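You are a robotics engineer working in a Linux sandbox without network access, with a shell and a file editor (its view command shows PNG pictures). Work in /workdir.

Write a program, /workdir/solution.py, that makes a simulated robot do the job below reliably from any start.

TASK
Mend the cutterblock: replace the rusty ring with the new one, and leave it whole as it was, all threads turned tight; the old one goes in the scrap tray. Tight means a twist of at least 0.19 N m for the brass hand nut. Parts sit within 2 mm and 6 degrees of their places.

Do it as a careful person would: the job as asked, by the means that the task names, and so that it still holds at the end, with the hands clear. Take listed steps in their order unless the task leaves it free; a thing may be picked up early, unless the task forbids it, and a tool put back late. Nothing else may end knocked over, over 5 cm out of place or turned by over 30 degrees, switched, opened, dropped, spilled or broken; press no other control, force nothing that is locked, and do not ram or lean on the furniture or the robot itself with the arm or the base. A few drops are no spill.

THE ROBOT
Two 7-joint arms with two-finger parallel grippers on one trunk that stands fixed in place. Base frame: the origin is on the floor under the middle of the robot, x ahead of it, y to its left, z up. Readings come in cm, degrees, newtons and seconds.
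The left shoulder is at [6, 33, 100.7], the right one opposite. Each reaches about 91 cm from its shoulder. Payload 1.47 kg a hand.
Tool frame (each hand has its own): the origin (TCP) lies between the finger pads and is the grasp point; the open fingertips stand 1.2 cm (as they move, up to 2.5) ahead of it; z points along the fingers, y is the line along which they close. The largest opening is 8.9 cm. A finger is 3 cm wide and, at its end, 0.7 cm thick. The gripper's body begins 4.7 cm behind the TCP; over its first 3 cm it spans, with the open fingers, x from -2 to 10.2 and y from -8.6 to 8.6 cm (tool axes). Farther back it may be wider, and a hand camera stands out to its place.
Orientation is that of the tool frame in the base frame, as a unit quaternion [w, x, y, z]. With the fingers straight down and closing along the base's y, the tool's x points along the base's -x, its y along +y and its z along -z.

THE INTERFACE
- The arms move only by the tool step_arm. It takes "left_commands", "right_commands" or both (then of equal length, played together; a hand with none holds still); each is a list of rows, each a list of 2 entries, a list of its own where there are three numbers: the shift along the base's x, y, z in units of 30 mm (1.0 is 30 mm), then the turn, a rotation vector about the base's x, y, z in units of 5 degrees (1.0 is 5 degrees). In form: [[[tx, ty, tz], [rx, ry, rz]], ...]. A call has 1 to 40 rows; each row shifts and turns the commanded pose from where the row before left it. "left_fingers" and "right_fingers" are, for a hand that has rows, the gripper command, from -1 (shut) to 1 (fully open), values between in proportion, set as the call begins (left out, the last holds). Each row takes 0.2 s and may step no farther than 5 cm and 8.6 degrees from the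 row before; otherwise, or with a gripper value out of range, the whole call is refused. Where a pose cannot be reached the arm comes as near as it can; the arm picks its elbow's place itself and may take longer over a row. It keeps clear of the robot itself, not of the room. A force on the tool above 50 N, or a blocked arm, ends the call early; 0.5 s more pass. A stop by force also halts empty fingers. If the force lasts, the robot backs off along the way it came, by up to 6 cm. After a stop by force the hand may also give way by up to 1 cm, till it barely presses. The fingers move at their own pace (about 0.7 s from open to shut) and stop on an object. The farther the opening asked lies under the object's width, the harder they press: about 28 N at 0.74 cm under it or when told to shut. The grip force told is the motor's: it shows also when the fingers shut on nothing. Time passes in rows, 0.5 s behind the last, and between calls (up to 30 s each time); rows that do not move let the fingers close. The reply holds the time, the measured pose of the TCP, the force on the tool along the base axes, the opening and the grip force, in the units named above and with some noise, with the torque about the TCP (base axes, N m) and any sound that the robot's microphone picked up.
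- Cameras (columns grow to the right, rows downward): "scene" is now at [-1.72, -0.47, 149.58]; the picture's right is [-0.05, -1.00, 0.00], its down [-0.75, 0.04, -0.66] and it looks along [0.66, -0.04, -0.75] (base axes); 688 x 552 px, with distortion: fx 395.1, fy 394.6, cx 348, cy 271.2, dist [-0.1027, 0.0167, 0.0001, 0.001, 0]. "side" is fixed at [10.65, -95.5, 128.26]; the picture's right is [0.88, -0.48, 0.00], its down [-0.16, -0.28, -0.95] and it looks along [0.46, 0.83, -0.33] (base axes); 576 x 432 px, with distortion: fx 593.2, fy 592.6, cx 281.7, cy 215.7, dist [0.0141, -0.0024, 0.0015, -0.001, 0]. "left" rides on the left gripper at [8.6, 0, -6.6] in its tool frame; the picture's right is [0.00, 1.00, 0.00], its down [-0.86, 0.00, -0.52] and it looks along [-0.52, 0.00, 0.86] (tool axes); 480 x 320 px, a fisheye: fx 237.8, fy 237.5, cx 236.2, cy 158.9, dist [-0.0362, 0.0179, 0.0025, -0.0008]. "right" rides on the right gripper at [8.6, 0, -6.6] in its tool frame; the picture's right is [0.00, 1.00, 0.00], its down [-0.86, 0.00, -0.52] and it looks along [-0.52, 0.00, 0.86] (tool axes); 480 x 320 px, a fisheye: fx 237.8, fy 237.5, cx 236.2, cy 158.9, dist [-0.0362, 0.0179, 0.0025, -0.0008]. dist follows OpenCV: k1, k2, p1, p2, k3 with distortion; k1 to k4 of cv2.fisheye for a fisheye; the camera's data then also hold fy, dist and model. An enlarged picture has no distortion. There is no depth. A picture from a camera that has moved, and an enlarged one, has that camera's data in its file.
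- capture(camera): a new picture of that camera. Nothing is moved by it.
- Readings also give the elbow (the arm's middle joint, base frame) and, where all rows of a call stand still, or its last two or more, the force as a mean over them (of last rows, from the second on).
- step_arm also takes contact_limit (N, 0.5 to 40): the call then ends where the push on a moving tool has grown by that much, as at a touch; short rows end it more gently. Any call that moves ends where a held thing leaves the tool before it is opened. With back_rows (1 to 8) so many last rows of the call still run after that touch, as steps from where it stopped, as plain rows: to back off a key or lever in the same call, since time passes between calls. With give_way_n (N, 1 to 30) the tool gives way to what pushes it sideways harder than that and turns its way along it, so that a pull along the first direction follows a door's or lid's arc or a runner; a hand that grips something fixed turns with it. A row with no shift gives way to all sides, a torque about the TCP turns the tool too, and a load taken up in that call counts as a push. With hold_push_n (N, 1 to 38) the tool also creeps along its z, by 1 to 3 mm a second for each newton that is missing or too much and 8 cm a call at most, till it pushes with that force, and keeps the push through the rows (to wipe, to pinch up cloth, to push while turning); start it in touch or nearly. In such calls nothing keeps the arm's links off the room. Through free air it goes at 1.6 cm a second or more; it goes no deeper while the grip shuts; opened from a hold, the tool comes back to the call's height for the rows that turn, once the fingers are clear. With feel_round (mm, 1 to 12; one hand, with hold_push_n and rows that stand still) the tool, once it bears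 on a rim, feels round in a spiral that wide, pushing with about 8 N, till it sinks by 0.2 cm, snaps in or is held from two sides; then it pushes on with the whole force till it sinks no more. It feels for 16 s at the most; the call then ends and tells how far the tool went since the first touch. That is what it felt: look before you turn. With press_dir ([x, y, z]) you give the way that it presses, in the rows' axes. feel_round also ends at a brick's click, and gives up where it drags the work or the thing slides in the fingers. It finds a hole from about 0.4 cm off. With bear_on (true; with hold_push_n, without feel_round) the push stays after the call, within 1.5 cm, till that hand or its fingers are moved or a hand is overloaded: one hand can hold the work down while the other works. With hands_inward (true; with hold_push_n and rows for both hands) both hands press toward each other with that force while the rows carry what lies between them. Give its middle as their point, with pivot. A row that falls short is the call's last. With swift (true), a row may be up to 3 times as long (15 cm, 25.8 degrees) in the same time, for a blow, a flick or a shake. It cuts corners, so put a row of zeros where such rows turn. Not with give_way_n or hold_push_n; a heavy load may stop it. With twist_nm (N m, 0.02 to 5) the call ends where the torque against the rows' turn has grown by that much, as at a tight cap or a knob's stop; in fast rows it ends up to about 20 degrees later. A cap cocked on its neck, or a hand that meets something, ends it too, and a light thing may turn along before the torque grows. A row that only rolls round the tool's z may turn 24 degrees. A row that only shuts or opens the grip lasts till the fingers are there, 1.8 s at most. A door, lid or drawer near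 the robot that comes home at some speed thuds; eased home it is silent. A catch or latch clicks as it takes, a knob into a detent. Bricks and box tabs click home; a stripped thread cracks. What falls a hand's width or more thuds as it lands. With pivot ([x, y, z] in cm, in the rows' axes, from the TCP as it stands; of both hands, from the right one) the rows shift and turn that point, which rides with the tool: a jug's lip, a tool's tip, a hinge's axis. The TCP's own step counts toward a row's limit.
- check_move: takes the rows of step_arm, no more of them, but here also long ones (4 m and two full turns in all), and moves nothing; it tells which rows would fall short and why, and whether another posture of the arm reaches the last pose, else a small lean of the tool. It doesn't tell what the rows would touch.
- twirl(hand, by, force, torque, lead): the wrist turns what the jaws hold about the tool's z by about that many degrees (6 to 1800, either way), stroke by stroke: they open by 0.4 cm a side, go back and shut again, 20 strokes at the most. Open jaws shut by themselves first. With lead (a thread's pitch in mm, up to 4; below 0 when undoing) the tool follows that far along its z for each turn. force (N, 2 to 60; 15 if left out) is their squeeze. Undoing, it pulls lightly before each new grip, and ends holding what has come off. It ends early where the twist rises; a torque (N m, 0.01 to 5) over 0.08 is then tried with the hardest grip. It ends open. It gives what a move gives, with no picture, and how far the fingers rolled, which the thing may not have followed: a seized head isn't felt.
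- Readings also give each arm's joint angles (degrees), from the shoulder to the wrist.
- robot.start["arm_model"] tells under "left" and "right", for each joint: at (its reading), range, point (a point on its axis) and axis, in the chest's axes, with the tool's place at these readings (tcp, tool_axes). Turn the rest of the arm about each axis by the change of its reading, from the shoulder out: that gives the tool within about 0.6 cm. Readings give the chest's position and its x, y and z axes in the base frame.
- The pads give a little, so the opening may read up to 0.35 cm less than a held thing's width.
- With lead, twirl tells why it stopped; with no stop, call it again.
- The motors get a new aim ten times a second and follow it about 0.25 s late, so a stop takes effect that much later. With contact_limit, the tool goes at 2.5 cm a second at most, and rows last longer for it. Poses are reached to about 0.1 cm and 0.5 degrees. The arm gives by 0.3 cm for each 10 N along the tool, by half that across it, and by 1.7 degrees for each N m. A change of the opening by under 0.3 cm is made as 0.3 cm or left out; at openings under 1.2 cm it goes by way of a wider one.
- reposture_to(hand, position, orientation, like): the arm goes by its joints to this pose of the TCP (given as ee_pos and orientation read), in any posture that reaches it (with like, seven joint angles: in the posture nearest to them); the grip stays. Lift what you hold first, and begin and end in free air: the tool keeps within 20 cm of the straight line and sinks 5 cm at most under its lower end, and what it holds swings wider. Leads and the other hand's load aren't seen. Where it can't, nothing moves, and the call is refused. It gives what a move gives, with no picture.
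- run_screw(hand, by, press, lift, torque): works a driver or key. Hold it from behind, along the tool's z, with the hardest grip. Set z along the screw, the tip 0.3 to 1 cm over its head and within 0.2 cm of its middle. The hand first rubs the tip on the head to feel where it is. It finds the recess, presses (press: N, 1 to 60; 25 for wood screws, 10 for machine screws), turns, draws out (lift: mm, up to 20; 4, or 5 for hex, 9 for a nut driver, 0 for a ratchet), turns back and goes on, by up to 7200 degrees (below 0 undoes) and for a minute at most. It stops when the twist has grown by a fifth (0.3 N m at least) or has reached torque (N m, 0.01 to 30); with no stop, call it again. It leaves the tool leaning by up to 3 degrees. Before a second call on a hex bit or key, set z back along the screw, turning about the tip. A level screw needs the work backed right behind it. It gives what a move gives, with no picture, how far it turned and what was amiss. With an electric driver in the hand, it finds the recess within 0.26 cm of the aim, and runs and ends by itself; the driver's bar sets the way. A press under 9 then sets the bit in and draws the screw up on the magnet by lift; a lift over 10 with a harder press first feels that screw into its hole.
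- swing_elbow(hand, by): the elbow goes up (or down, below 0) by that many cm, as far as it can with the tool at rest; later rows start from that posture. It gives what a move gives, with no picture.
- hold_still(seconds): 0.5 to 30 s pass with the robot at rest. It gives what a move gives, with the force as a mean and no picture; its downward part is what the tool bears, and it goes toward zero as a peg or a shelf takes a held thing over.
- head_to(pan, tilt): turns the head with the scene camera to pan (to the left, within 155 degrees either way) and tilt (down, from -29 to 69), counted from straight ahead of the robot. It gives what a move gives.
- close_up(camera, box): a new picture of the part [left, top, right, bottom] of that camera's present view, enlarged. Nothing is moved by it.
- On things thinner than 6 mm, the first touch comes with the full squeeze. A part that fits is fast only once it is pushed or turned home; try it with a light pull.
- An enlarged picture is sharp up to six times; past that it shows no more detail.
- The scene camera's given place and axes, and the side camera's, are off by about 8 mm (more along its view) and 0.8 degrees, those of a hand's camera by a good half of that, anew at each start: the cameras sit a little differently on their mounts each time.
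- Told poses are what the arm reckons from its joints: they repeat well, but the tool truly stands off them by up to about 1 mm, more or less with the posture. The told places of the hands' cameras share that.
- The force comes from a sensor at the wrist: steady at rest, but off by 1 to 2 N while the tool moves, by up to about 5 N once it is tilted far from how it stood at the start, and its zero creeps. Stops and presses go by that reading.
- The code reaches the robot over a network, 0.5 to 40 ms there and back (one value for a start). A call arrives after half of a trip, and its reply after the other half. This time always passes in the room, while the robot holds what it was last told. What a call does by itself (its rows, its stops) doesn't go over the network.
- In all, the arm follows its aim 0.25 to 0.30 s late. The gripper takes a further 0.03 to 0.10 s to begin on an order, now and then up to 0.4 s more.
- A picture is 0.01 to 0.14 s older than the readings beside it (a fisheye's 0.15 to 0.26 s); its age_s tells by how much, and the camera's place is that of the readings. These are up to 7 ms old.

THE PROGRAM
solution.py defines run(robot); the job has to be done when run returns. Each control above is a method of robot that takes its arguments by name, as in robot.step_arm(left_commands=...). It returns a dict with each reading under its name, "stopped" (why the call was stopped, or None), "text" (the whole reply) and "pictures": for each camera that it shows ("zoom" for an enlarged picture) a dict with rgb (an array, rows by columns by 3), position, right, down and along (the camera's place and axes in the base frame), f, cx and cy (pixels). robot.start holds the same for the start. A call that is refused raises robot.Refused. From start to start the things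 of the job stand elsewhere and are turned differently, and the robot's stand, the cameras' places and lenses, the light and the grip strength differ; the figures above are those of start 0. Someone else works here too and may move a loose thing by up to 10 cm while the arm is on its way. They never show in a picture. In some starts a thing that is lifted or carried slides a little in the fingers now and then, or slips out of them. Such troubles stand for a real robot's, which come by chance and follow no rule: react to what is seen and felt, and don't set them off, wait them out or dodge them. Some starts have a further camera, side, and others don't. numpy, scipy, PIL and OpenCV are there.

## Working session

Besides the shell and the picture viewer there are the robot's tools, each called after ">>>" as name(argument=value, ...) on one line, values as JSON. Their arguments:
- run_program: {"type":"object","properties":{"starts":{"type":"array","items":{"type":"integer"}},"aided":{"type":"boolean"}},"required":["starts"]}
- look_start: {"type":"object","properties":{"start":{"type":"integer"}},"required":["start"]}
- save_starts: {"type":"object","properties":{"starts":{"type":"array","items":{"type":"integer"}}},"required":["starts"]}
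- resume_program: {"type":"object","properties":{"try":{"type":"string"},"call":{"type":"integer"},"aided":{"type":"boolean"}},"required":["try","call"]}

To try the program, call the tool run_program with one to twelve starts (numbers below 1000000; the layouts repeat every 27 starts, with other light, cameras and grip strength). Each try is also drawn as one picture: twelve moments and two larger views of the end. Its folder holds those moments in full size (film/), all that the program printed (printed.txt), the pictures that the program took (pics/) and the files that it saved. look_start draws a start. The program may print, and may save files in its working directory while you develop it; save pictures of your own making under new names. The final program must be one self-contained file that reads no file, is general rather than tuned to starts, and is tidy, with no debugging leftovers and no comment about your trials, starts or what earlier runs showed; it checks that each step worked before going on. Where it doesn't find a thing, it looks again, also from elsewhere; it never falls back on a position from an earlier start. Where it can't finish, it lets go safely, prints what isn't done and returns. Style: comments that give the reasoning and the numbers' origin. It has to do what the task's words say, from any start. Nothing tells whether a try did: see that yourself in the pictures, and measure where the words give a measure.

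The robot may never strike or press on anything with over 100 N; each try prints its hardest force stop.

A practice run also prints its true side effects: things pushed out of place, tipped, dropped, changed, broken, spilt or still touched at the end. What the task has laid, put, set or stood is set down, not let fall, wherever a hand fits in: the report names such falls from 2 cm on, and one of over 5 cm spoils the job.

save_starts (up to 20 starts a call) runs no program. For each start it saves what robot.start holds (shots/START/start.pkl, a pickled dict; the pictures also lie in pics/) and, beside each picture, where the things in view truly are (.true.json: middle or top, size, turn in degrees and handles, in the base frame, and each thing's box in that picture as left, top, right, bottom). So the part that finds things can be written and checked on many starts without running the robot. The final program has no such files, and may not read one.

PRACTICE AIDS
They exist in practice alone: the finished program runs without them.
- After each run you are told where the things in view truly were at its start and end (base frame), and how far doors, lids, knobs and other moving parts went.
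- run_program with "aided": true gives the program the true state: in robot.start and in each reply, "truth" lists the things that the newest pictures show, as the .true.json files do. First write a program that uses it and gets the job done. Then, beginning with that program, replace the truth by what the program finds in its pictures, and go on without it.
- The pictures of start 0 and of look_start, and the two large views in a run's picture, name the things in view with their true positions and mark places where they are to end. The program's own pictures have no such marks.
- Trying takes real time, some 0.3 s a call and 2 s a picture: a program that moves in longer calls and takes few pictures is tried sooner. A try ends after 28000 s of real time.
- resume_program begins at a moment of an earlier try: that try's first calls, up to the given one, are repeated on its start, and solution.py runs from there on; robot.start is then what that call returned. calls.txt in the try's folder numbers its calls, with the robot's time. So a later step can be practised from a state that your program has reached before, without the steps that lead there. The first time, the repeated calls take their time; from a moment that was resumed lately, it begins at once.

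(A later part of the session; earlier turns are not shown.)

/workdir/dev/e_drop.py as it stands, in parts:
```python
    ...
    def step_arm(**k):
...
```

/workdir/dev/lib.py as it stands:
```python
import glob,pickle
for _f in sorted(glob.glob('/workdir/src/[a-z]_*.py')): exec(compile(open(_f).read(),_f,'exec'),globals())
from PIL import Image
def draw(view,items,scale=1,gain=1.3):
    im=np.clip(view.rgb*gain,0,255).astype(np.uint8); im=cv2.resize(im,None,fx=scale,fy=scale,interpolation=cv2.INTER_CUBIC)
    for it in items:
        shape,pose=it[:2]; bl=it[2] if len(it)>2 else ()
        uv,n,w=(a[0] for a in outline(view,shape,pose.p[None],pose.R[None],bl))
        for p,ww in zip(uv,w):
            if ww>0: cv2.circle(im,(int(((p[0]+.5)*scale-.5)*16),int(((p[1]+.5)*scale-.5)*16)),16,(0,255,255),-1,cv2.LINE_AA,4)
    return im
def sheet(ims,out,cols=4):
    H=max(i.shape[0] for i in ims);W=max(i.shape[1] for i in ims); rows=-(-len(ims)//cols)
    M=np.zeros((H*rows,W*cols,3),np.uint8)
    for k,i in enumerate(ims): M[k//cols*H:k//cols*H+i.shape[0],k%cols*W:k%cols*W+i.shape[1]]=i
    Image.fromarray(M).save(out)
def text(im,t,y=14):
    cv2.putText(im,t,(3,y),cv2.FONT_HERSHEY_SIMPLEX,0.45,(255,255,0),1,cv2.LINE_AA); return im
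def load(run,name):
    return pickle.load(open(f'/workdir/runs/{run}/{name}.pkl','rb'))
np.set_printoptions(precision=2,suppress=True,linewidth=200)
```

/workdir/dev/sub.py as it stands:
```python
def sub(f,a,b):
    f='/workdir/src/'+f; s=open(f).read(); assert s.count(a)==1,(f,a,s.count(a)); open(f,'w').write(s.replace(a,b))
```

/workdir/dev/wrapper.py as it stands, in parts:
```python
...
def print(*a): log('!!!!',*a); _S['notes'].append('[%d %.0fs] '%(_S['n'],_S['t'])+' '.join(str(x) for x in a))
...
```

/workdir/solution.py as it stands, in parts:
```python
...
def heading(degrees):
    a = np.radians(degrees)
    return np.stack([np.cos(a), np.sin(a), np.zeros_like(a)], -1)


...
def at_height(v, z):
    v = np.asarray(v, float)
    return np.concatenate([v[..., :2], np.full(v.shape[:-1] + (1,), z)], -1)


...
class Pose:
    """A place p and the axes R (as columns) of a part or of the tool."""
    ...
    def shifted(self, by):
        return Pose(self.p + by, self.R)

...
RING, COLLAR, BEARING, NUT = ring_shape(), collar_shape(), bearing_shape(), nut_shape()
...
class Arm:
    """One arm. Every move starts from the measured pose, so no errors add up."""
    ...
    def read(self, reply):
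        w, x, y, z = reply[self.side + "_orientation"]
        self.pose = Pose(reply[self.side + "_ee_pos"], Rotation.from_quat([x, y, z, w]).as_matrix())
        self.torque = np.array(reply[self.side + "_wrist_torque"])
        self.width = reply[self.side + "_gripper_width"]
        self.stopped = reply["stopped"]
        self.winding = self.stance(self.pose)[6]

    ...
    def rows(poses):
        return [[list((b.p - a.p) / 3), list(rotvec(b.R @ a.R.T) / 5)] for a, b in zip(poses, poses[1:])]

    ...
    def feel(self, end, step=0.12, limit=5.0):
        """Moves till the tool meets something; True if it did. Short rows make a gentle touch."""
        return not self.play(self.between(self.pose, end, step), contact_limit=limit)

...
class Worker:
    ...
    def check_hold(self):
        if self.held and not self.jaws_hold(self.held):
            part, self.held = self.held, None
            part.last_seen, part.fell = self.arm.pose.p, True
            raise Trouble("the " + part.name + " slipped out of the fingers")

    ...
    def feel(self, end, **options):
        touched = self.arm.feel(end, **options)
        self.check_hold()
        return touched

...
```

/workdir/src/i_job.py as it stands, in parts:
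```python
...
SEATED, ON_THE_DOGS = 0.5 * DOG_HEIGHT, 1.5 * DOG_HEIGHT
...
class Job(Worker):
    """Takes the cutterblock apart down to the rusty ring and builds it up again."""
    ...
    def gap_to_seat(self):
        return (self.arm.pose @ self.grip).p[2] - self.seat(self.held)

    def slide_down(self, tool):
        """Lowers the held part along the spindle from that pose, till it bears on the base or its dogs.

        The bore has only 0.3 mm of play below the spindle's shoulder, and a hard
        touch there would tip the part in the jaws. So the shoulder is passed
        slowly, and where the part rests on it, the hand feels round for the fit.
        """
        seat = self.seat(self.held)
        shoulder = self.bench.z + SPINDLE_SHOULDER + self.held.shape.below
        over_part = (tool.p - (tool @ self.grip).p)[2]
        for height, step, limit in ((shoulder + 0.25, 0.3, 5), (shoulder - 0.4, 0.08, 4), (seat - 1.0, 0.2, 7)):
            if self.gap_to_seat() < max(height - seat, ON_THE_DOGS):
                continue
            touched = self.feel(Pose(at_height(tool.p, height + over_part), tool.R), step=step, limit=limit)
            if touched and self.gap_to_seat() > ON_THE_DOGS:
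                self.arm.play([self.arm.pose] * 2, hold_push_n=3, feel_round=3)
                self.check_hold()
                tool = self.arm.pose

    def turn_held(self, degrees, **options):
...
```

>>> resume_program(try="052_start1051", call=248)

```text
start 1051: the program ran to its end; ended at 406 s after 0 calls; force stops 0; side effects: none; picture: runs/054_start1051/film.png
truly, at the start (base frame, cm): ring middle [74.5, 22.0, 77.1], turned -70.0 degrees; ring middle [74.5, 22.0, 78.5], turned -50.0 degrees; ring middle [74.5, 22.0, 79.9], turned -30.0 degrees; ring middle [74.5, 22.0, 81.3], turned -10.0 degrees; ring middle [70.7, 6.6, 74.9], turned 125.0 degrees; ring middle [74.5, 22.0, 84.1], turned 30.0 degrees; top collar middle [74.5, 22.0, 85.2], turned 50.0 degrees; guide bearing middle [74.5, 22.0, 86.5], turned -90.0 degrees; brass hand nut middle [74.5, 22.0, 88.1], turned -90.0 degrees; rusty ring middle [74.5, 22.0, 82.7], turned 10.0 degrees; scrap tray top [81.3, -8.2, 74.4], turned -83.0 degrees
truly, at the end (base frame, cm): ring middle [74.5, 22.0, 77.1], turned -70.0 degrees; ring middle [74.5, 22.0, 78.5], turned -50.0 degrees; ring middle [74.5, 22.0, 79.9], turned -30.0 degrees; ring middle [74.5, 22.0, 81.3], turned -10.0 degrees; ring middle [74.5, 22.0, 82.7], turned -170.0 degrees; ring middle [74.5, 22.0, 84.1], turned 30.0 degrees; top collar middle [74.5, 22.0, 85.2], turned 50.0 degrees; guide bearing middle [60.5, 11.9, 74.7], turned -106.0 degrees; brass hand nut middle [64.0, 37.1, 74.8], turned 74.0 degrees; rusty ring middle [81.2, -7.9, 75.3], turned -24.0 degrees; scrap tray top [81.3, -8.2, 74.4], turned -83.0 degrees; setting stand middle [74.5, 22.0, 81.2], turned -90.0 degrees; leaflet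 middle [105.5, 12.3, 87.3], turned -97.0 degrees; scrap tray middle [81.3, -8.2, 75.2], turned -83.0 degrees; grooved post middle [63.5, -50.5, 82.3], turned -90.0 degrees
time_s: 405.9
left_ee_pos: [74.82, 22.92, 90.6]
left_orientation: [0.0, 0.966, 0.258, 0.002]
left_ft_force: [0.0, -0.3, 0.2]
left_mean force: [-0.04, -0.44, 0.13]
left_wrist_torque: [0.05, 0.01, -0.01]
left_gripper_width: 7.56
left_grasp_force: 0.1
left_joint angles: [7.0, 53.9, 3.0, 46.5, -2.5, 79.5, 39.1]
left_elbow: [32.5, 29.4, 113.7]
right_ee_pos: [28.0, -42.0, 107.73]
right_orientation: [0.001, 0.001, 1.0, 0.0]
right_ft_force: [-0.1, -0.6, -0.1]
right_mean force: [-0.22, -0.49, -0.13]
right_wrist_torque: [0.09, -0.02, -0.03]
right_gripper_width: 8.88
right_grasp_force: 0.1
right_joint angles: [40.6, -63.3, -31.3, 134.4, -28.5, 103.3, -161.7]
right_elbow: [-10.6, -50.82, 117.91]
left joints allow a turn about the tool's z of: [220.0, -140.0]
chest position: [0.01, 0.02, 100.69]
chest axes: [[1.0, 0.0, 0.0], [0.0, 1.0, 0.0], [0.0, 0.0, 1.0]]
head pan, tilt: [5.0, 47.1]
```

```bash
cd /workdir && cp dev/final_b.py solution.py && md5sum solution.py
```

```text
e7608df317b699f9a7a4dde4218ac9a2  solution.py
```

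```bash
cd /workdir && cat > dev/peek.py <<'EOF'
def run(robot):
    print('\n'.join(l for l in robot.start['text'].splitlines() if not l.startswith(('right_','chest','head'))))
EOF
cp dev/peek.py solution.py
```

```text
(no output)
```

>>> resume_program(try="052_start1051", call=244)

```text
start 1051: the program ran to its end; ended at 382 s after 0 calls; force stops 0; side effects: sh collar is still touched; picture: runs/055_start1051/film.png
truly, at the start (base frame, cm): ring middle [74.5, 22.0, 77.1], turned -70.0 degrees; ring middle [74.5, 22.0, 78.5], turned -50.0 degrees; ring middle [74.5, 22.0, 79.9], turned -30.0 degrees; ring middle [74.5, 22.0, 81.3], turned -10.0 degrees; ring middle [70.7, 6.6, 74.9], turned 125.0 degrees; ring middle [74.5, 22.0, 84.1], turned 30.0 degrees; top collar middle [74.5, 22.0, 85.2], turned 50.0 degrees; guide bearing middle [74.5, 22.0, 86.5], turned -90.0 degrees; brass hand nut middle [74.5, 22.0, 88.1], turned -90.0 degrees; rusty ring middle [74.5, 22.0, 82.7], turned 10.0 degrees; scrap tray top [81.3, -8.2, 74.4], turned -83.0 degrees
truly, at the end (base frame, cm): ring middle [74.5, 22.0, 77.1], turned -70.0 degrees; ring middle [74.5, 22.0, 78.5], turned -50.0 degrees; ring middle [74.5, 22.0, 79.9], turned -30.0 degrees; ring middle [74.5, 22.0, 81.3], turned -10.0 degrees; ring middle [74.5, 22.0, 82.7], turned -170.0 degrees; ring middle [74.5, 22.0, 84.1], turned 30.0 degrees; top collar middle [74.5, 22.0, 87.4], turned 49.0 degrees; guide bearing middle [60.5, 11.9, 74.7], turned -106.0 degrees; brass hand nut middle [64.0, 37.1, 74.8], turned 74.0 degrees; rusty ring middle [81.2, -7.9, 75.3], turned -24.0 degrees; scrap tray top [81.3, -8.2, 74.4], turned -83.0 degrees; setting stand middle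 [74.5, 22.0, 81.2], turned -90.0 degrees; leaflet middle [105.5, 12.3, 87.3], turned -97.0 degrees; scrap tray middle [81.3, -8.2, 75.2], turned -83.0 degrees; grooved post middle [63.5, -50.5, 82.3], turned -90.0 degrees
time_s: 382.1
left_ee_pos: [74.69, 22.13, 89.47]
left_orientation: [0.0, 0.964, 0.266, 0.001]
left_ft_force: [-1.2, -0.3, -1.4]
left_wrist_torque: [0.06, 0.02, 0.0]
left_gripper_width: 4.96
left_grasp_force: 27.3
left_joint angles: [7.5, 54.0, 3.3, 48.0, -2.8, 77.9, 40.9]
left_elbow: [32.51, 29.2, 113.69]
left joints allow a turn about the tool's z of: [230.0, -140.0]
stopped in row 9 (left hand): the force on the tool changed by as much as was asked; the commanded pose now lies on the row's line, as far along as the tool got
```

>>> resume_program(try="052_start1051", call=245)

```text
start 1051: the program ran to its end; ended at 402 s after 0 calls; force stops 0; side effects: sh collar is still touched; picture: runs/056_start1051/film.png
truly, at the start (base frame, cm): ring middle [74.5, 22.0, 77.1], turned -70.0 degrees; ring middle [74.5, 22.0, 78.5], turned -50.0 degrees; ring middle [74.5, 22.0, 79.9], turned -30.0 degrees; ring middle [74.5, 22.0, 81.3], turned -10.0 degrees; ring middle [70.7, 6.6, 74.9], turned 125.0 degrees; ring middle [74.5, 22.0, 84.1], turned 30.0 degrees; top collar middle [74.5, 22.0, 85.2], turned 50.0 degrees; guide bearing middle [74.5, 22.0, 86.5], turned -90.0 degrees; brass hand nut middle [74.5, 22.0, 88.1], turned -90.0 degrees; rusty ring middle [74.5, 22.0, 82.7], turned 10.0 degrees; scrap tray top [81.3, -8.2, 74.4], turned -83.0 degrees
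truly, at the end (base frame, cm): ring middle [74.5, 22.0, 77.1], turned -70.0 degrees; ring middle [74.5, 22.0, 78.5], turned -50.0 degrees; ring middle [74.5, 22.0, 79.9], turned -30.0 degrees; ring middle [74.5, 22.0, 81.3], turned -10.0 degrees; ring middle [74.5, 22.0, 82.7], turned -170.0 degrees; ring middle [74.5, 22.0, 84.1], turned 30.0 degrees; top collar middle [74.5, 22.0, 85.2], turned 50.0 degrees; guide bearing middle [60.5, 11.9, 74.7], turned -106.0 degrees; brass hand nut middle [64.0, 37.1, 74.8], turned 74.0 degrees; rusty ring middle [81.2, -7.9, 75.3], turned -24.0 degrees; scrap tray top [81.3, -8.2, 74.4], turned -83.0 degrees; setting stand middle [74.5, 22.0, 81.2], turned -90.0 degrees; leaflet middle [105.5, 12.3, 87.3], turned -97.0 degrees; scrap tray middle [81.3, -8.2, 75.2], turned -83.0 degrees; grooved post middle [63.5, -50.5, 82.3], turned -90.0 degrees
time_s: 402.0
left_ee_pos: [74.67, 22.19, 87.25]
left_orientation: [0.005, 0.966, 0.257, 0.0]
left_ft_force: [-0.9, -7.2, 1.9]
left_mean force: [0.44, -0.58, 0.83]
left_wrist_torque: [0.02, 0.08, 0.04]
left_gripper_width: 4.93
left_grasp_force: 26.3
left_joint angles: [7.2, 53.8, 3.4, 52.0, -2.4, 74.0, 39.6]
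left_elbow: [32.5, 29.4, 113.8]
left joints allow a turn about the tool's z of: [230.0, -150.0]
the left tool went since the first touch: [-0.01, 0.07, 0.01]
```

>>> resume_program(try="052_start1051", call=246)

```text
start 1051: the program ran to its end; ended at 404 s after 0 calls; force stops 0; side effects: none; picture: runs/057_start1051/film.png
truly, at the start (base frame, cm): ring middle [74.5, 22.0, 77.1], turned -70.0 degrees; ring middle [74.5, 22.0, 78.5], turned -50.0 degrees; ring middle [74.5, 22.0, 79.9], turned -30.0 degrees; ring middle [74.5, 22.0, 81.3], turned -10.0 degrees; ring middle [70.7, 6.6, 74.9], turned 125.0 degrees; ring middle [74.5, 22.0, 84.1], turned 30.0 degrees; top collar middle [74.5, 22.0, 85.2], turned 50.0 degrees; guide bearing middle [74.5, 22.0, 86.5], turned -90.0 degrees; brass hand nut middle [74.5, 22.0, 88.1], turned -90.0 degrees; rusty ring middle [74.5, 22.0, 82.7], turned 10.0 degrees; scrap tray top [81.3, -8.2, 74.4], turned -83.0 degrees
truly, at the end (base frame, cm): ring middle [74.5, 22.0, 77.1], turned -70.0 degrees; ring middle [74.5, 22.0, 78.5], turned -50.0 degrees; ring middle [74.5, 22.0, 79.9], turned -30.0 degrees; ring middle [74.5, 22.0, 81.3], turned -10.0 degrees; ring middle [74.5, 22.0, 82.7], turned -170.0 degrees; ring middle [74.5, 22.0, 84.1], turned 30.0 degrees; top collar middle [74.5, 22.0, 85.2], turned 50.0 degrees; guide bearing middle [60.5, 11.9, 74.7], turned -106.0 degrees; brass hand nut middle [64.0, 37.1, 74.8], turned 74.0 degrees; rusty ring middle [81.2, -7.9, 75.3], turned -24.0 degrees; scrap tray top [81.3, -8.2, 74.4], turned -83.0 degrees; setting stand middle [74.5, 22.0, 81.2], turned -90.0 degrees; leaflet middle [105.5, 12.3, 87.3], turned -97.0 degrees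; scrap tray middle [81.3, -8.2, 75.2], turned -83.0 degrees; grooved post middle [63.5, -50.5, 82.3], turned -90.0 degrees
time_s: 403.8
left_ee_pos: [74.66, 22.18, 87.24]
left_orientation: [0.004, 0.966, 0.257, 0.0]
left_ft_force: [0.0, -0.3, -0.1]
left_mean force: [0.07, -0.43, 0.07]
left_wrist_torque: [0.05, -0.01, 0.0]
left_gripper_width: 6.27
left_grasp_force: 0.1
left_joint angles: [7.2, 53.9, 3.3, 52.0, -2.4, 74.0, 39.7]
left_elbow: [32.5, 29.3, 113.8]
left joints allow a turn about the tool's z of: [230.0, -140.0]
```

```bash
cd /workdir && cp dev/final_b.py solution.py && md5sum solution.py; python3 - <<'EOF'
import glob
# long calls (over 12 s) in the unaided tries
for r in sorted(glob.glob('/workdir/runs/04[568]_start*')+glob.glob('/workdir/runs/05[12]_start*')):
    a=[l.split() for l in open(r+'/calls.txt')]
    L=[(b[0],round(float(b[1])-float(p[1]))) for p,b in zip(a,a[1:]) if b[3]=='step_arm' and float(b[1])-float(p[1])>10]
    if L: print(r[-13:],L)
EOF
```

```text
e7608df317b699f9a7a4dde4218ac9a2  solution.py
045_start1001 [('266', 17)]
045_start1003 [('268', 18)]
045_start1005 [('274', 18)]
046_start1013 [('245', 19)]
046_start1020 [('35', 12), ('42', 12)]
046_start1022 [('323', 18)]
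048_start1025 [('264', 14)]
048_start1027 [('271', 18)]
048_start1032 [('225', 22)]
048_start1035 [('269', 18)]
051_start1037 [('6', 13)]
051_start1039 [('6', 14), ('262', 20)]
051_start1040 [('254', 11)]
051_start1041 [('6', 13), ('268', 19)]
051_start1042 [('286', 20)]
051_start1043 [('6', 12), ('268', 18)]
051_start1044 [('6', 13)]
051_start1045 [('6', 14)]
051_start1046 [('6', 13), ('289', 21)]
052_start1051 [('245', 20)]
052_start1053 [('245', 14)]
052_start1054 [('6', 10), ('225', 24), ('269', 18)]
052_start1058 [('247', 11), ('267', 18)]
```

```bash
cd /workdir && cat > /tmp/off.py <<'EOF'
exec(open('/workdir/dev/lib.py').read())
import json
# TCP from each zoom's camera position; print the tool's xy in the pictures before and after each long call
for r in sorted(glob.glob('/workdir/runs/04[568]_start*')+glob.glob('/workdir/runs/05[12]_start*')):
    a=[l.split() for l in open(r+'/calls.txt')]
    L=[int(b[0]) for p,b in zip(a,a[1:]) if b[3]=='step_arm' and float(b[1])-float(p[1])>10 and int(b[0])>100]
    cl=[int(l[0]) for l in a if l[3]=='close_up']; zs=sorted(glob.glob(r+'/pics/*_zoom.json'))
    assert len(cl)==len(zs)
    for n in L:
        i=max(k for k,c in enumerate(cl) if c<n)
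        p,q=(np.array(json.load(open(zs[k]))['position']) for k in (i,i+1))
        print(r[-13:],n,'%.0f s'%(float(a[n-1][1])-float(a[n-2][1])),'calls between',cl[i+1]-cl[i],'camera moved',q-p)
EOF
python3 /tmp/off.py
cat > dev/peek2.py <<'EOF'
def run(robot):
    def show(t,r): print(t,r['left_ee_pos'],r['left_ft_force'],r['left_gripper_width'],r['stopped'])
    show('start',robot.start)
    show('hold',robot.hold_still(seconds=0.5))
    show('zero row',robot.step_arm(left_commands=[[[0,0,0],[0,0,0]]]))
    for i in range(3): show('up 0.3 mm',robot.step_arm(left_commands=[[[0,0,0.01],[0,0,0]]]))
    show('open',robot.step_arm(left_commands=[[[0,0,0],[0,0,0]]],left_fingers=0.5))
    for i in range(2): show('up 1.5 cm',robot.step_arm(left_commands=[[[0,0,0.5],[0,0,0]]]))
EOF
cp dev/peek2.py solution.py
```

```text
045_start1001 266 17 s calls between 8 camera moved [-0.1  -0.05 -0.25]
045_start1003 268 18 s calls between 8 camera moved [-0.12 -0.25 -0.23]
045_start1005 274 18 s calls between 8 camera moved [-0.24 -0.34  0.04]
046_start1013 245 19 s calls between 8 camera moved [ 0.02  0.6  -0.96]
046_start1022 323 18 s calls between 8 camera moved [-0.02 -0.11 -0.19]
048_start1025 264 14 s calls between 8 camera moved [ 0.05 -0.04 -0.24]
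048_start1027 271 18 s calls between 8 camera moved [-0.05 -0.35 -0.03]
048_start1032 225 22 s calls between 8 camera moved [ 0.25  0.1  -2.98]
048_start1035 269 18 s calls between 8 camera moved [-0.03  0.16 -0.35]
051_start1039 262 20 s calls between 13 camera moved [-6.97 13.11 -1.49]
051_start1040 254 11 s calls between 8 camera moved [-0.1   0.18 -1.36]
051_start1041 268 19 s calls between 8 camera moved [-0.04 -0.26 -0.13]
051_start1042 286 20 s calls between 8 camera moved [ 0.33 -0.06 -0.27]
051_start1043 268 18 s calls between 8 camera moved [-0.05  0.11 -0.38]
051_start1046 289 21 s calls between 8 camera moved [-0.18  0.06 -0.34]
052_start1051 245 20 s calls between 12 camera moved [-13.13 -12.5  -11.9 ]
052_start1053 245 14 s calls between 8 camera moved [ 0.08  0.07 -1.41]
052_start1054 225 24 s calls between 8 camera moved [-0.08  0.11 -2.79]
052_start1054 269 18 s calls between 9 camera moved [-0.29  0.27 -0.16]
052_start1058 247 11 s calls between 8 camera moved [-0.28  0.21 -1.4 ]
052_start1058 267 18 s calls between 8 camera moved [-0.17 -0.35 -0.3 ]
```

>>> resume_program(try="052_start1051", call=245)

```text
start 1051: the program ran to its end; ended at 410 s after 8 calls; force stops 0; side effects: none; picture: runs/058_start1051/film.png
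truly, at the start (base frame, cm): ring middle [74.5, 22.0, 77.1], turned -70.0 degrees; ring middle [74.5, 22.0, 78.5], turned -50.0 degrees; ring middle [74.5, 22.0, 79.9], turned -30.0 degrees; ring middle [74.5, 22.0, 81.3], turned -10.0 degrees; ring middle [70.7, 6.6, 74.9], turned 125.0 degrees; ring middle [74.5, 22.0, 84.1], turned 30.0 degrees; top collar middle [74.5, 22.0, 85.2], turned 50.0 degrees; guide bearing middle [74.5, 22.0, 86.5], turned -90.0 degrees; brass hand nut middle [74.5, 22.0, 88.1], turned -90.0 degrees; rusty ring middle [74.5, 22.0, 82.7], turned 10.0 degrees; scrap tray top [81.3, -8.2, 74.4], turned -83.0 degrees
truly, at the end (base frame, cm): ring middle [74.5, 22.0, 77.1], turned -70.0 degrees; ring middle [74.5, 22.0, 78.5], turned -50.0 degrees; ring middle [74.5, 22.0, 79.9], turned -30.0 degrees; ring middle [74.5, 22.0, 81.3], turned -10.0 degrees; ring middle [74.5, 22.0, 82.7], turned -170.0 degrees; ring middle [74.5, 22.0, 84.1], turned 30.0 degrees; top collar middle [74.5, 22.0, 85.2], turned 50.0 degrees; guide bearing middle [60.5, 11.9, 74.7], turned -106.0 degrees; brass hand nut middle [64.0, 37.1, 74.8], turned 74.0 degrees; rusty ring middle [81.2, -7.9, 75.3], turned -24.0 degrees; scrap tray top [81.3, -8.2, 74.4], turned -83.0 degrees; setting stand middle [74.5, 22.0, 81.2], turned -90.0 degrees; leaflet middle [105.5, 12.3, 87.3], turned -97.0 degrees; scrap tray middle [81.3, -8.2, 75.2], turned -83.0 degrees; grooved post middle [63.5, -50.5, 82.3], turned -90.0 degrees
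start [74.67, 22.19, 87.25] [-0.9, -7.2, 1.9] 4.93 None
hold [74.67, 22.19, 87.25] [-1.1, -7.3, 2.1] 4.93 None
zero row [74.68, 22.19, 87.25] [-1.0, -7.3, 2.0] 4.93 None
up 0.3 mm [74.7, 22.19, 87.25] [-1.2, -6.8, 1.8] 4.93 None
up 0.3 mm [74.7, 22.19, 87.25] [-0.7, -7.2, 0.7] 4.93 None
up 0.3 mm [74.7, 22.19, 87.25] [-0.9, -7.2, 0.7] 4.93 None
open [74.69, 22.19, 87.23] [0.0, -0.3, 0.0] 6.69 None
up 1.5 cm [74.78, 22.88, 88.64] [0.0, -0.6, 0.0] 6.69 None
up 1.5 cm [74.86, 22.86, 90.2] [-0.1, -0.5, -0.4] 6.69 None
```

```bash
cd /workdir && cp dev/final_b.py solution.py && md5sum solution.py; cat dev/e_ins.py | head -60
```

```text
e7608df317b699f9a7a4dde4218ac9a2  solution.py
def experiment(job):
    part,=job.args; arm=job.arm
    job.fetch(part); tool=job.line_up(part)
    height = tool.p[2] + job.seat(part) - (tool @ job.grip).p[2]
    sh = tool.p[2]+ (job.bench.z+13.0+part.shape.below) - (tool @ job.grip).p[2]
    for push,wide,d in [(3,3,(0.14,0)),(3,3,(0,0.14)),(3,3,(-0.14,0)),(5,3,(0,-0.14)),(3,3,(0.1,0.1)),(8,3,(-0.1,0.1))]:
        p=tool.p+tool.R@np.array([d[0],d[1],0])
        log('---- push',push,'offset',d,'target',tool.p,'aim',p,'shoulder',sh)
        job.go(Pose(p,tool.R))
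        job.feel(Pose(at_height(p,sh+0.3),tool.R),step=0.3)
        t=job.feel(Pose(at_height(p,sh-0.5),tool.R),step=0.08,limit=4)
        if t:
            r=job.robot.step_arm(left_commands=[[[0,0,0],[0,0,0]]]*2,hold_push_n=push,feel_round=wide); arm.read(r); log(r['text'][:600])
        job.feel(arm.pose.raised(tool.p[2]-arm.pose.p[2]),step=0.4,limit=12)
        job.measure_grip(); log('grip',job.grip.p,grip_lean(job.grip))
        tool=job.over_seat(part)
```

```bash
cd /workdir && cat > dev/peek3.py <<'EOF'
def run(robot):
    def show(t,r): print(t,r['time_s'],r['left_ee_pos'],r['left_ft_force'],r['left_gripper_width'],r['stopped'])
    show('start',robot.start)
    show('push',robot.step_arm(left_commands=[[[0,0,0],[0,0,0]]]*2,hold_push_n=3))
    show('open',robot.step_arm(left_commands=[[[0,0,0],[0,0,0]]],left_fingers=0.5))
    show('up 3 cm',robot.step_arm(left_commands=[[[0,0,1],[0,0,0]],[[0,0,0],[0,0,0]]]))
EOF
cp dev/peek3.py solution.py
```

```text
(no output)
```

>>> resume_program(try="052_start1051", call=244)

```text
start 1051: the program ran to its end; ended at 385 s after 3 calls; force stops 0; side effects: none; picture: runs/059_start1051/film.png
truly, at the start (base frame, cm): ring middle [74.5, 22.0, 77.1], turned -70.0 degrees; ring middle [74.5, 22.0, 78.5], turned -50.0 degrees; ring middle [74.5, 22.0, 79.9], turned -30.0 degrees; ring middle [74.5, 22.0, 81.3], turned -10.0 degrees; ring middle [70.7, 6.6, 74.9], turned 125.0 degrees; ring middle [74.5, 22.0, 84.1], turned 30.0 degrees; top collar middle [74.5, 22.0, 85.2], turned 50.0 degrees; guide bearing middle [74.5, 22.0, 86.5], turned -90.0 degrees; brass hand nut middle [74.5, 22.0, 88.1], turned -90.0 degrees; rusty ring middle [74.5, 22.0, 82.7], turned 10.0 degrees;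 scrap tray top [81.3, -8.2, 74.4], turned -83.0 degrees
truly, at the end (base frame, cm): ring middle [74.5, 22.0, 77.1], turned -70.0 degrees; ring middle [74.5, 22.0, 78.5], turned -50.0 degrees; ring middle [74.5, 22.0, 79.9], turned -30.0 degrees; ring middle [74.5, 22.0, 81.3], turned -10.0 degrees; ring middle [74.5, 22.0, 82.7], turned -170.0 degrees; ring middle [74.5, 22.0, 84.1], turned 29.0 degrees; top collar middle [74.5, 22.0, 85.2], turned 49.0 degrees; guide bearing middle [60.5, 11.9, 74.7], turned -106.0 degrees; brass hand nut middle [64.0, 37.1, 74.8], turned 74.0 degrees; rusty ring middle [81.2, -7.9, 75.3], turned -24.0 degrees; scrap tray top [81.3, -8.2, 74.4], turned -83.0 degrees; setting stand middle [74.5, 22.0, 81.2], turned -90.0 degrees; leaflet middle [105.5, 12.3, 87.3], turned -97.0 degrees; scrap tray middle [81.3, -8.2, 75.2], turned -83.0 degrees; grooved post middle [63.5, -50.5, 82.3], turned -90.0 degrees
start 382.1 [74.69, 22.13, 89.47] [-1.2, -0.3, -1.4] 4.96 stopped in row 9 (left hand): the force on the tool changed by as much as was asked; the commanded pose now lies on the row's line, as far along as the tool got
push 383.0 [74.68, 22.12, 89.29] [-0.5, -0.5, -1.2] 4.96 None
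open 384.0 [74.7, 22.11, 89.25] [-0.1, -0.4, -0.1] 6.69 None
up 3 cm 385.1 [74.7, 22.13, 92.25] [-0.1, -0.4, -0.2] 6.69 None
```

>>> resume_program(try="052_start1054", call=224)

```text
start 1054: the program ran to its end; ended at 362 s after 3 calls; force stops 0; side effects: none; picture: runs/060_start1054/film.png
truly, at the start (base frame, cm): ring middle [69.5, 12.0, 77.1], turned -70.0 degrees; ring middle [69.5, 12.0, 78.5], turned -50.0 degrees; ring middle [69.5, 12.0, 79.9], turned -30.0 degrees; ring middle [69.5, 12.0, 81.3], turned -10.0 degrees; ring middle [57.1, 7.3, 74.9], turned 83.0 degrees; ring middle [69.5, 12.0, 84.1], turned 30.0 degrees; top collar middle [69.5, 12.0, 85.2], turned 50.0 degrees; guide bearing middle [69.5, 12.0, 86.5], turned -90.0 degrees; brass hand nut middle [69.5, 12.0, 88.1], turned -90.0 degrees; rusty ring middle [69.5, 12.0, 82.7], turned 10.0 degrees; scrap tray top [59.3, -9.2, 74.4], turned -118.0 degrees; scrap tray middle [59.3, -9.2, 75.2], turned -118.0 degrees; setting stand middle [69.5, 12.0, 81.2], turned -90.0 degrees
truly, at the end (base frame, cm): ring middle [69.5, 12.0, 77.1], turned -70.0 degrees; ring middle [69.5, 12.0, 78.5], turned -50.0 degrees; ring middle [69.5, 12.0, 79.9], turned -30.0 degrees; ring middle [69.5, 12.0, 81.3], turned -10.0 degrees; ring middle [69.5, 12.0, 82.7], turned 10.0 degrees; ring middle [69.5, 12.0, 84.1], turned 30.0 degrees; top collar middle [58.0, 38.0, 74.6], turned 70.0 degrees; guide bearing middle [67.9, 32.6, 74.7], turned -75.0 degrees; brass hand nut middle [58.5, 26.6, 74.8], turned 76.0 degrees; rusty ring middle [59.3, -8.9, 75.3], turned -78.0 degrees; scrap tray top [59.3, -9.2, 74.4], turned -118.0 degrees; setting stand middle [69.5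, 12.0, 81.2], turned -90.0 degrees; scrap tray middle [59.3, -9.2, 75.2], turned -118.0 degrees; leaflet middle [98.5, -15.6, 87.3], turned -71.0 degrees; grooved post middle [58.5, -60.5, 82.3], turned -90.0 degrees
start 358.8 [69.65, 12.07, 89.26] [-0.1, 0.9, -3.1] 5.8 stopped in row 9 (left hand): the force on the tool changed by as much as was asked; the commanded pose now lies on the row's line, as far along as the tool got
push 359.8 [69.65, 12.05, 88.92] [-0.4, 1.6, -2.6] 5.8 None
open 360.8 [69.68, 12.01, 88.95] [0.1, 0.3, -0.4] 6.64 None
up 3 cm 361.9 [69.66, 12.04, 91.96] [0.3, 0.6, -0.4] 6.64 None
```

>>> resume_program(try="052_start1058", call=266)

```text
start 1058: the program ran to its end; ended at 431 s after 3 calls; force stops 0; side effects: none; picture: runs/061_start1058/film.png
truly, at the start (base frame, cm): ring middle [69.5, 17.0, 77.1], turned -70.0 degrees; ring middle [69.5, 17.0, 78.5], turned -50.0 degrees; ring middle [69.5, 17.0, 79.9], turned -30.0 degrees; ring middle [69.5, 17.0, 81.3], turned -10.0 degrees; ring middle [58.4, 2.9, 74.9], turned -33.0 degrees; ring middle [69.5, 17.0, 84.1], turned 30.0 degrees; top collar middle [69.5, 17.0, 85.2], turned 50.0 degrees; guide bearing middle [69.5, 17.0, 86.5], turned -90.0 degrees; brass hand nut middle [69.5, 17.0, 88.1], turned -90.0 degrees; rusty ring middle [69.5, 17.0, 82.7], turned 10.0 degrees; scrap tray top [70.4, -2.2, 74.4], turned -100.0 degrees
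truly, at the end (base frame, cm): ring middle [69.5, 17.0, 77.1], turned -70.0 degrees; ring middle [69.5, 17.0, 78.5], turned -50.0 degrees; ring middle [69.5, 17.0, 79.9], turned -30.0 degrees; ring middle [69.5, 17.0, 81.3], turned -10.0 degrees; ring middle [69.5, 17.0, 82.7], turned 10.0 degrees; ring middle [69.5, 17.0, 84.1], turned 29.0 degrees; top collar middle [69.5, 17.0, 85.2], turned 49.0 degrees; guide bearing middle [69.5, 17.0, 86.5], turned -90.0 degrees; brass hand nut middle [66.5, 35.1, 74.8], turned 82.0 degrees; rusty ring middle [70.6, -2.2, 75.3], turned -9.0 degrees; scrap tray top [70.4, -2.2, 74.4], turned -100.0 degrees; setting stand middle [69.5, 17.0, 81.2], turned -90.0 degrees; scrap tray middle [70.4, -2.2, 75.2], turned -100.0 degrees; leaflet middle [100.6, -3.7, 87.3], turned -77.0 degrees; grooved post middle [58.5, -55.5, 82.3], turned -90.0 degrees; grooved post middle [58.5, -60.5, 82.3], turned 0.0 degrees
start 428.3 [69.54, 16.95, 89.32] [-0.3, -0.1, -0.7] 4.68 stopped in row 10 (left hand): the force on the tool changed by as much as was asked; the commanded pose now lies on the row's line, as far along as the tool got
push 429.2 [69.53, 16.96, 89.1] [0.2, 0.0, -0.7] 4.68 None
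open 430.4 [69.54, 16.96, 89.11] [0.1, 0.0, 0.2] 6.67 None
up 3 cm 431.4 [69.49, 16.9, 92.21] [-0.1, -0.3, 0.5] 6.67 None
```

```bash
cd /workdir && cp dev/final_b.py solution.py && md5sum solution.py
```

```text
e7608df317b699f9a7a4dde4218ac9a2  solution.py
```

```bash
cd /workdir && cp -r src dev/src_backup_052 && python3 - <<'EOF'
exec(open('/workdir/dev/sub.py').read())
sub('i_job.py','''        for height, step, limit in ((shoulder + 0.25, 0.3, 5), (shoulder - 0.4, 0.08, 4), (seat - 1.0, 0.2, 7)):
            if self.gap_to_seat() < max(height - seat, ON_THE_DOGS):
                continue
            touched = self.feel(Pose(at_height(tool.p, height + over_part), tool.R), step=step, limit=limit)
            if touched and self.gap_to_seat() > ON_THE_DOGS:
                self.arm.play([self.arm.pose] * 2, hold_push_n=3, feel_round=3)
                self.check_hold()
                tool = self.arm.pose
''','''        stages = [(shoulder + 0.25, 0.3, 5), (shoulder - 0.4, 0.08, 4)] + [(seat - 1.0, 0.2, 7)] * 2
        for height, step, limit in stages:
            end = Pose(at_height(tool.p, height + over_part), tool.R)
            if self.gap_to_seat() < height - seat or not self.feel(end, step=step, limit=limit):
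                continue
            gap = self.gap_to_seat()
            if gap < ON_THE_DOGS:
                return
            # If that was a mere graze, the part sinks on under a light push: by 0.2 to 0.3 cm in two rows.
            self.arm.play([self.arm.pose] * 2, hold_push_n=3)
            if self.gap_to_seat() > gap - 0.1:
                self.arm.play([self.arm.pose] * 2, hold_push_n=3, feel_round=3)
            self.check_hold()
            tool = self.arm.pose
''')
EOF
python3 dev/build.py final && cp solution.py dev/final_c.py && awk 'length>120' solution.py | wc -l && cat >> solution.py <<'EOF'


# test only: a deliberate aiming error, and a log of the way down
_over, _slide, _play = Job.over_seat, Job.slide_down, Arm.play
_rng, _err, _on = np.random.default_rng(), {}, []
def over_seat(self, part):
    if part.shape is NUT: return _over(self, part)
    return _over(self, part).shifted(_err.setdefault(part.name, heading(_rng.uniform(0, 360)) * _rng.uniform(0.06, 0.16)))
def slide_down(self, tool):
    _on.append(self); self.trail = []; name = self.held.name
    try: _slide(self, tool)
    finally:
        _on.clear(); print(name, 'err %.2f' % np.linalg.norm(_err[name]), ' '.join(self.trail))
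def play(self, poses, opening=None, **o):
    r = _play(self, poses, opening, **o)
    if _on: _on[0].trail.append('%s:%.2f' % ('ROUND' if 'feel_round' in o else 'push' if 'hold_push_n' in o else 'go' if r else 'touch', _on[0].gap_to_seat()))
    return r
Job.over_seat, Job.slide_down, Arm.play = over_seat, slide_down, play
EOF
python3 -m py_compile solution.py
```

```text
1951 lines
0
```

>>> run_program(starts=[1051,1054,1058,1032,1042,1046])

```text
start 1051: the program ran to its end; ended at 549 s after 345 calls; force stops 0; side effects: none; picture: runs/062_start1051/film.png
truly, at the start (base frame, cm): ring middle [74.5, 22.0, 77.1], turned -70.0 degrees; ring middle [74.5, 22.0, 78.5], turned -50.0 degrees; ring middle [74.5, 22.0, 79.9], turned -30.0 degrees; ring middle [74.5, 22.0, 81.3], turned -10.0 degrees; ring middle [70.7, 6.6, 74.9], turned 125.0 degrees; ring middle [74.5, 22.0, 84.1], turned 30.0 degrees; top collar middle [74.5, 22.0, 85.2], turned 50.0 degrees; guide bearing middle [74.5, 22.0, 86.5], turned -90.0 degrees; brass hand nut middle [74.5, 22.0, 88.1], turned -90.0 degrees; rusty ring middle [74.5, 22.0, 82.7], turned 10.0 degrees; scrap tray top [81.3, -8.2, 74.4], turned -83.0 degrees
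truly, at the end (base frame, cm): ring middle [74.5, 22.0, 77.1], turned -70.0 degrees; ring middle [74.5, 22.0, 78.5], turned -50.0 degrees; ring middle [74.5, 22.0, 79.9], turned -30.0 degrees; ring middle [74.5, 22.0, 81.3], turned -10.0 degrees; ring middle [74.5, 22.0, 82.7], turned -169.0 degrees; ring middle [74.5, 22.0, 84.1], turned 30.0 degrees; top collar middle [74.5, 22.0, 85.2], turned 50.0 degrees; guide bearing middle [74.5, 22.0, 86.5], turned -90.0 degrees; brass hand nut middle [74.5, 22.0, 88.2], turned 46.0 degrees; rusty ring middle [81.2, -7.9, 75.3], turned -24.0 degrees; scrap tray top [81.3, -8.2, 74.4], turned -83.0 degrees; setting stand middle [74.5, 22.0, 81.2], turned -90.0 degrees; grooved post middle [63.5, -50.5, 82.3], turned -90.0 degrees
new ring err 0.10 go:5.49 go:4.74 touch:0.07
ring err 0.11 go:4.07 go:3.32 touch:0.08
collar err 0.14 go:2.62 touch:1.98 push:1.82 touch:-0.02
bearing err 0.14 go:1.44 touch:1.19 push:1.19 ROUND:0.06 touch:0.05
The cutterblock is mended.

start 1054: the program ran to its end; ended at 563 s after 348 calls; force stops 0; side effects: none; picture: runs/062_start1054/film.png
truly, at the start (base frame, cm): ring middle [69.5, 12.0, 77.1], turned -70.0 degrees; ring middle [69.5, 12.0, 78.5], turned -50.0 degrees; ring middle [69.5, 12.0, 79.9], turned -30.0 degrees; ring middle [69.5, 12.0, 81.3], turned -10.0 degrees; ring middle [57.1, 7.3, 74.9], turned 83.0 degrees; ring middle [69.5, 12.0, 84.1], turned 30.0 degrees; top collar middle [69.5, 12.0, 85.2], turned 50.0 degrees; guide bearing middle [69.5, 12.0, 86.5], turned -90.0 degrees; brass hand nut middle [69.5, 12.0, 88.1], turned -90.0 degrees; rusty ring middle [69.5, 12.0, 82.7], turned 10.0 degrees; scrap tray top [59.3, -9.2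, 74.4], turned -118.0 degrees; scrap tray middle [59.3, -9.2, 75.2], turned -118.0 degrees; setting stand middle [69.5, 12.0, 81.2], turned -90.0 degrees
truly, at the end (base frame, cm): ring middle [69.5, 12.0, 77.1], turned -70.0 degrees; ring middle [69.5, 12.0, 78.5], turned -51.0 degrees; ring middle [69.5, 12.0, 79.9], turned -32.0 degrees; ring middle [69.5, 12.0, 81.3], turned -12.0 degrees; ring middle [69.5, 12.0, 82.7], turned 9.0 degrees; ring middle [69.5, 12.0, 84.1], turned 30.0 degrees; top collar middle [69.5, 12.0, 85.2], turned 50.0 degrees; guide bearing middle [69.5, 12.0, 86.5], turned -91.0 degrees; brass hand nut middle [69.5, 12.0, 88.2], turned 39.0 degrees; rusty ring middle [59.6, -9.0, 75.3], turned -32.0 degrees; scrap tray top [59.3, -9.2, 74.4], turned -118.0 degrees; grooved post middle [58.5, -60.5, 82.3], turned -90.0 degrees; setting stand middle [69.5, 12.0, 81.2], turned -90.0 degrees
new ring err 0.11 go:5.47 go:4.69 touch:0.01
ring err 0.09 go:4.05 go:3.40 touch:0.18
collar err 0.09 go:2.70 touch:2.13 push:1.94 touch:0.32
bearing err 0.07 go:1.47 go:0.87 touch:0.02
The cutterblock is mended.

start 1058: the program ran to its end; ended at 569 s after 353 calls; force stops 0; side effects: none; picture: runs/062_start1058/film.png
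truly, at the start (base frame, cm): ring middle [69.5, 17.0, 77.1], turned -70.0 degrees; ring middle [69.5, 17.0, 78.5], turned -50.0 degrees; ring middle [69.5, 17.0, 79.9], turned -30.0 degrees; ring middle [69.5, 17.0, 81.3], turned -10.0 degrees; ring middle [58.4, 2.9, 74.9], turned -33.0 degrees; ring middle [69.5, 17.0, 84.1], turned 30.0 degrees; top collar middle [69.5, 17.0, 85.2], turned 50.0 degrees; guide bearing middle [69.5, 17.0, 86.5], turned -90.0 degrees; brass hand nut middle [69.5, 17.0, 88.1], turned -90.0 degrees; rusty ring middle [69.5, 17.0, 82.7], turned 10.0 degrees; scrap tray top [70.4, -2.2, 74.4], turned -100.0 degrees
truly, at the end (base frame, cm): ring middle [69.5, 17.0, 77.1], turned -71.0 degrees; ring middle [69.5, 17.0, 78.5], turned -51.0 degrees; ring middle [69.5, 17.0, 79.9], turned -32.0 degrees; ring middle [69.5, 17.0, 81.3], turned -13.0 degrees; ring middle [69.5, 17.0, 82.7], turned 8.0 degrees; ring middle [69.5, 17.0, 84.1], turned 29.0 degrees; top collar middle [69.5, 17.0, 85.2], turned 49.0 degrees; guide bearing middle [69.5, 17.0, 86.5], turned -90.0 degrees; brass hand nut middle [69.5, 17.0, 88.2], turned 45.0 degrees; rusty ring middle [70.3, -2.1, 75.3], turned -9.0 degrees; scrap tray top [70.4, -2.2, 74.4], turned -100.0 degrees; setting stand middle [69.5, 17.0, 81.2], turned -90.0 degrees; grooved post middle [58.5, -55.5, 82.3], turned -90.0 degrees; grooved post middle [58.5, -60.5, 82.3], turned 0.0 degrees
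new ring err 0.15 go:5.42 touch:5.07 push:5.11 ROUND:0.13 touch:0.13
ring err 0.14 go:4.04 touch:3.65 push:3.69 ROUND:0.10 touch:0.09
collar err 0.14 go:2.70 touch:2.22 push:2.22 ROUND:0.36 touch:0.36
bearing err 0.09 go:1.32 go:0.90 touch:-0.02
The cutterblock is mended.

start 1032: the program ran to its end; ended at 570 s after 353 calls; force stops 0; side effects: none; picture: runs/062_start1032/film.png
truly, at the start (base frame, cm): ring middle [69.5, 12.0, 77.1], turned -70.0 degrees; ring middle [69.5, 12.0, 78.5], turned -50.0 degrees; ring middle [69.5, 12.0, 79.9], turned -30.0 degrees; ring middle [69.5, 12.0, 81.3], turned -10.0 degrees; ring middle [55.5, 3.3, 74.9], turned 155.0 degrees; ring middle [69.5, 12.0, 84.1], turned 30.0 degrees; top collar middle [69.5, 12.0, 85.2], turned 50.0 degrees; guide bearing middle [69.5, 12.0, 86.5], turned -90.0 degrees; brass hand nut middle [69.5, 12.0, 88.1], turned -90.0 degrees; rusty ring middle [69.5, 12.0, 82.7], turned 10.0 degrees; scrap tray top [65.8, -20.8, 74.4], turned -79.0 degrees; scrap tray middle [65.8, -20.8, 75.2], turned -79.0 degrees
truly, at the end (base frame, cm): ring middle [69.5, 12.0, 77.1], turned -69.0 degrees; ring middle [69.5, 12.0, 78.5], turned -49.0 degrees; ring middle [69.5, 12.0, 79.9], turned -29.0 degrees; ring middle [69.5, 12.0, 81.3], turned -9.0 degrees; ring middle [69.5, 12.0, 82.7], turned -169.0 degrees; ring middle [69.5, 12.0, 84.1], turned 30.0 degrees; top collar middle [69.5, 12.0, 85.2], turned -131.0 degrees; guide bearing middle [69.5, 12.0, 86.5], turned -89.0 degrees; brass hand nut middle [69.5, 12.0, 88.2], turned 139.0 degrees; rusty ring middle [65.8, -20.6, 75.3], turned -22.0 degrees; scrap tray top [65.8, -20.8, 74.4], turned -79.0 degrees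; grooved post middle [58.5, -60.5, 82.3], turned -90.0 degrees; setting stand middle [69.5, 12.0, 81.2], turned -90.0 degrees
new ring err 0.16 go:5.40 touch:5.17 push:5.15 ROUND:0.06 touch:0.06
ring err 0.15 go:4.07 go:3.43 touch:0.03
collar err 0.11 go:2.65 go:1.94 touch:0.23
bearing err 0.08 go:1.45 touch:1.09 push:1.10 ROUND:0.01 touch:0.01
The cutterblock is mended.

start 1042: the program ran to its end; ended at 595 s after 367 calls; force stops 0; side effects: none; picture: runs/062_start1042/film.png
truly, at the start (base frame, cm): ring middle [69.5, 7.0, 77.1], turned -70.0 degrees; ring middle [69.5, 7.0, 78.5], turned -50.0 degrees; ring middle [69.5, 7.0, 79.9], turned -30.0 degrees; ring middle [69.5, 7.0, 81.3], turned -10.0 degrees; ring middle [75.8, -6.1, 74.9], turned 172.0 degrees; ring middle [69.5, 7.0, 84.1], turned 30.0 degrees; top collar middle [69.5, 7.0, 85.2], turned 50.0 degrees; guide bearing middle [69.5, 7.0, 86.5], turned -90.0 degrees; brass hand nut middle [69.5, 7.0, 88.1], turned -90.0 degrees; rusty ring middle [69.5, 7.0, 82.7], turned 10.0 degrees; scrap tray top [60.5, -12.7, 74.4], turned -165.0 degrees; scrap tray middle [60.5, -12.7, 75.2], turned -165.0 degrees
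truly, at the end (base frame, cm): ring middle [69.5, 7.0, 77.1], turned -70.0 degrees; ring middle [69.5, 7.0, 78.5], turned -50.0 degrees; ring middle [69.5, 7.0, 79.9], turned -30.0 degrees; ring middle [69.5, 7.0, 81.3], turned -10.0 degrees; ring middle [69.5, 7.0, 82.7], turned -170.0 degrees; ring middle [69.5, 7.0, 84.1], turned 29.0 degrees; top collar middle [69.5, 7.0, 85.2], turned 49.0 degrees; guide bearing middle [69.5, 7.0, 86.5], turned -90.0 degrees; brass hand nut middle [69.5, 7.0, 88.2], turned 36.0 degrees; rusty ring middle [60.4, -12.5, 75.3], turned -50.0 degrees; scrap tray top [60.5, -12.7, 74.4], turned -165.0 degrees
new ring err 0.15 go:5.50 touch:4.74 push:4.70 ROUND:1.60 touch:0.02
ring err 0.09 go:4.03 go:3.41 touch:-0.03
collar err 0.09 go:2.68 go:1.95 touch:-0.01
bearing err 0.11 go:1.36 touch:1.03 push:1.03 ROUND:-0.01 touch:-0.01
The cutterblock is mended.

start 1046: the program ran to its end; ended at 623 s after 385 calls; force stops 0; side effects: none; picture: runs/062_start1046/film.png
truly, at the start (base frame, cm): ring middle [69.5, 17.0, 77.1], turned -70.0 degrees; ring middle [69.5, 17.0, 78.5], turned -50.0 degrees; ring middle [69.5, 17.0, 79.9], turned -30.0 degrees; ring middle [69.5, 17.0, 81.3], turned -10.0 degrees; ring middle [75.9, 0.3, 74.9], turned 77.0 degrees; ring middle [69.5, 17.0, 84.1], turned 30.0 degrees; top collar middle [69.5, 17.0, 85.2], turned 50.0 degrees; guide bearing middle [69.5, 17.0, 86.5], turned -90.0 degrees; brass hand nut middle [69.5, 17.0, 88.1], turned -90.0 degrees; rusty ring middle [69.5, 17.0, 82.7], turned 10.0 degrees; scrap tray top [59.6, -10.6, 74.4], turned -77.0 degrees; scrap tray middle [59.6, -10.6, 75.2], turned -77.0 degrees; setting stand middle [69.5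, 17.0, 81.2], turned -90.0 degrees
truly, at the end (base frame, cm): ring middle [69.5, 17.0, 77.1], turned -69.0 degrees; ring middle [69.5, 17.0, 78.5], turned -49.0 degrees; ring middle [69.5, 17.0, 79.9], turned -28.0 degrees; ring middle [69.5, 17.0, 81.3], turned -8.0 degrees; ring middle [69.5, 17.0, 82.7], turned 11.0 degrees; ring middle [69.5, 17.0, 84.1], turned 30.0 degrees; top collar middle [69.5, 17.0, 85.2], turned 50.0 degrees; guide bearing middle [69.5, 17.0, 86.5], turned -86.0 degrees; brass hand nut middle [69.5, 17.0, 88.2], turned -163.0 degrees; rusty ring middle [59.6, -10.6, 75.3], turned -28.0 degrees; scrap tray top [59.6, -10.6, 74.4], turned -77.0 degrees; setting stand middle [69.5, 17.0, 81.2], turned -90.0 degrees; grooved post middle [58.5, -55.5, 82.3], turned -90.0 degrees; grooved post middle [58.5, -60.5, 82.3], turned 0.0 degrees
new ring err 0.16 go:5.45 touch:5.07 push:5.05 ROUND:0.79 touch:0.06
ring err 0.11 go:4.07 touch:3.61 push:3.44 touch:-0.02
collar err 0.06 go:2.58 touch:2.22 push:2.25 ROUND:0.40 touch:0.36
bearing err 0.16 go:1.44 touch:1.00 push:1.01 ROUND:-0.02 touch:-0.02
The cutterblock is mended.
```

```bash
cd /workdir && cp dev/final_b.py solution.py && md5sum solution.py
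```

```text
e7608df317b699f9a7a4dde4218ac9a2  solution.py
```

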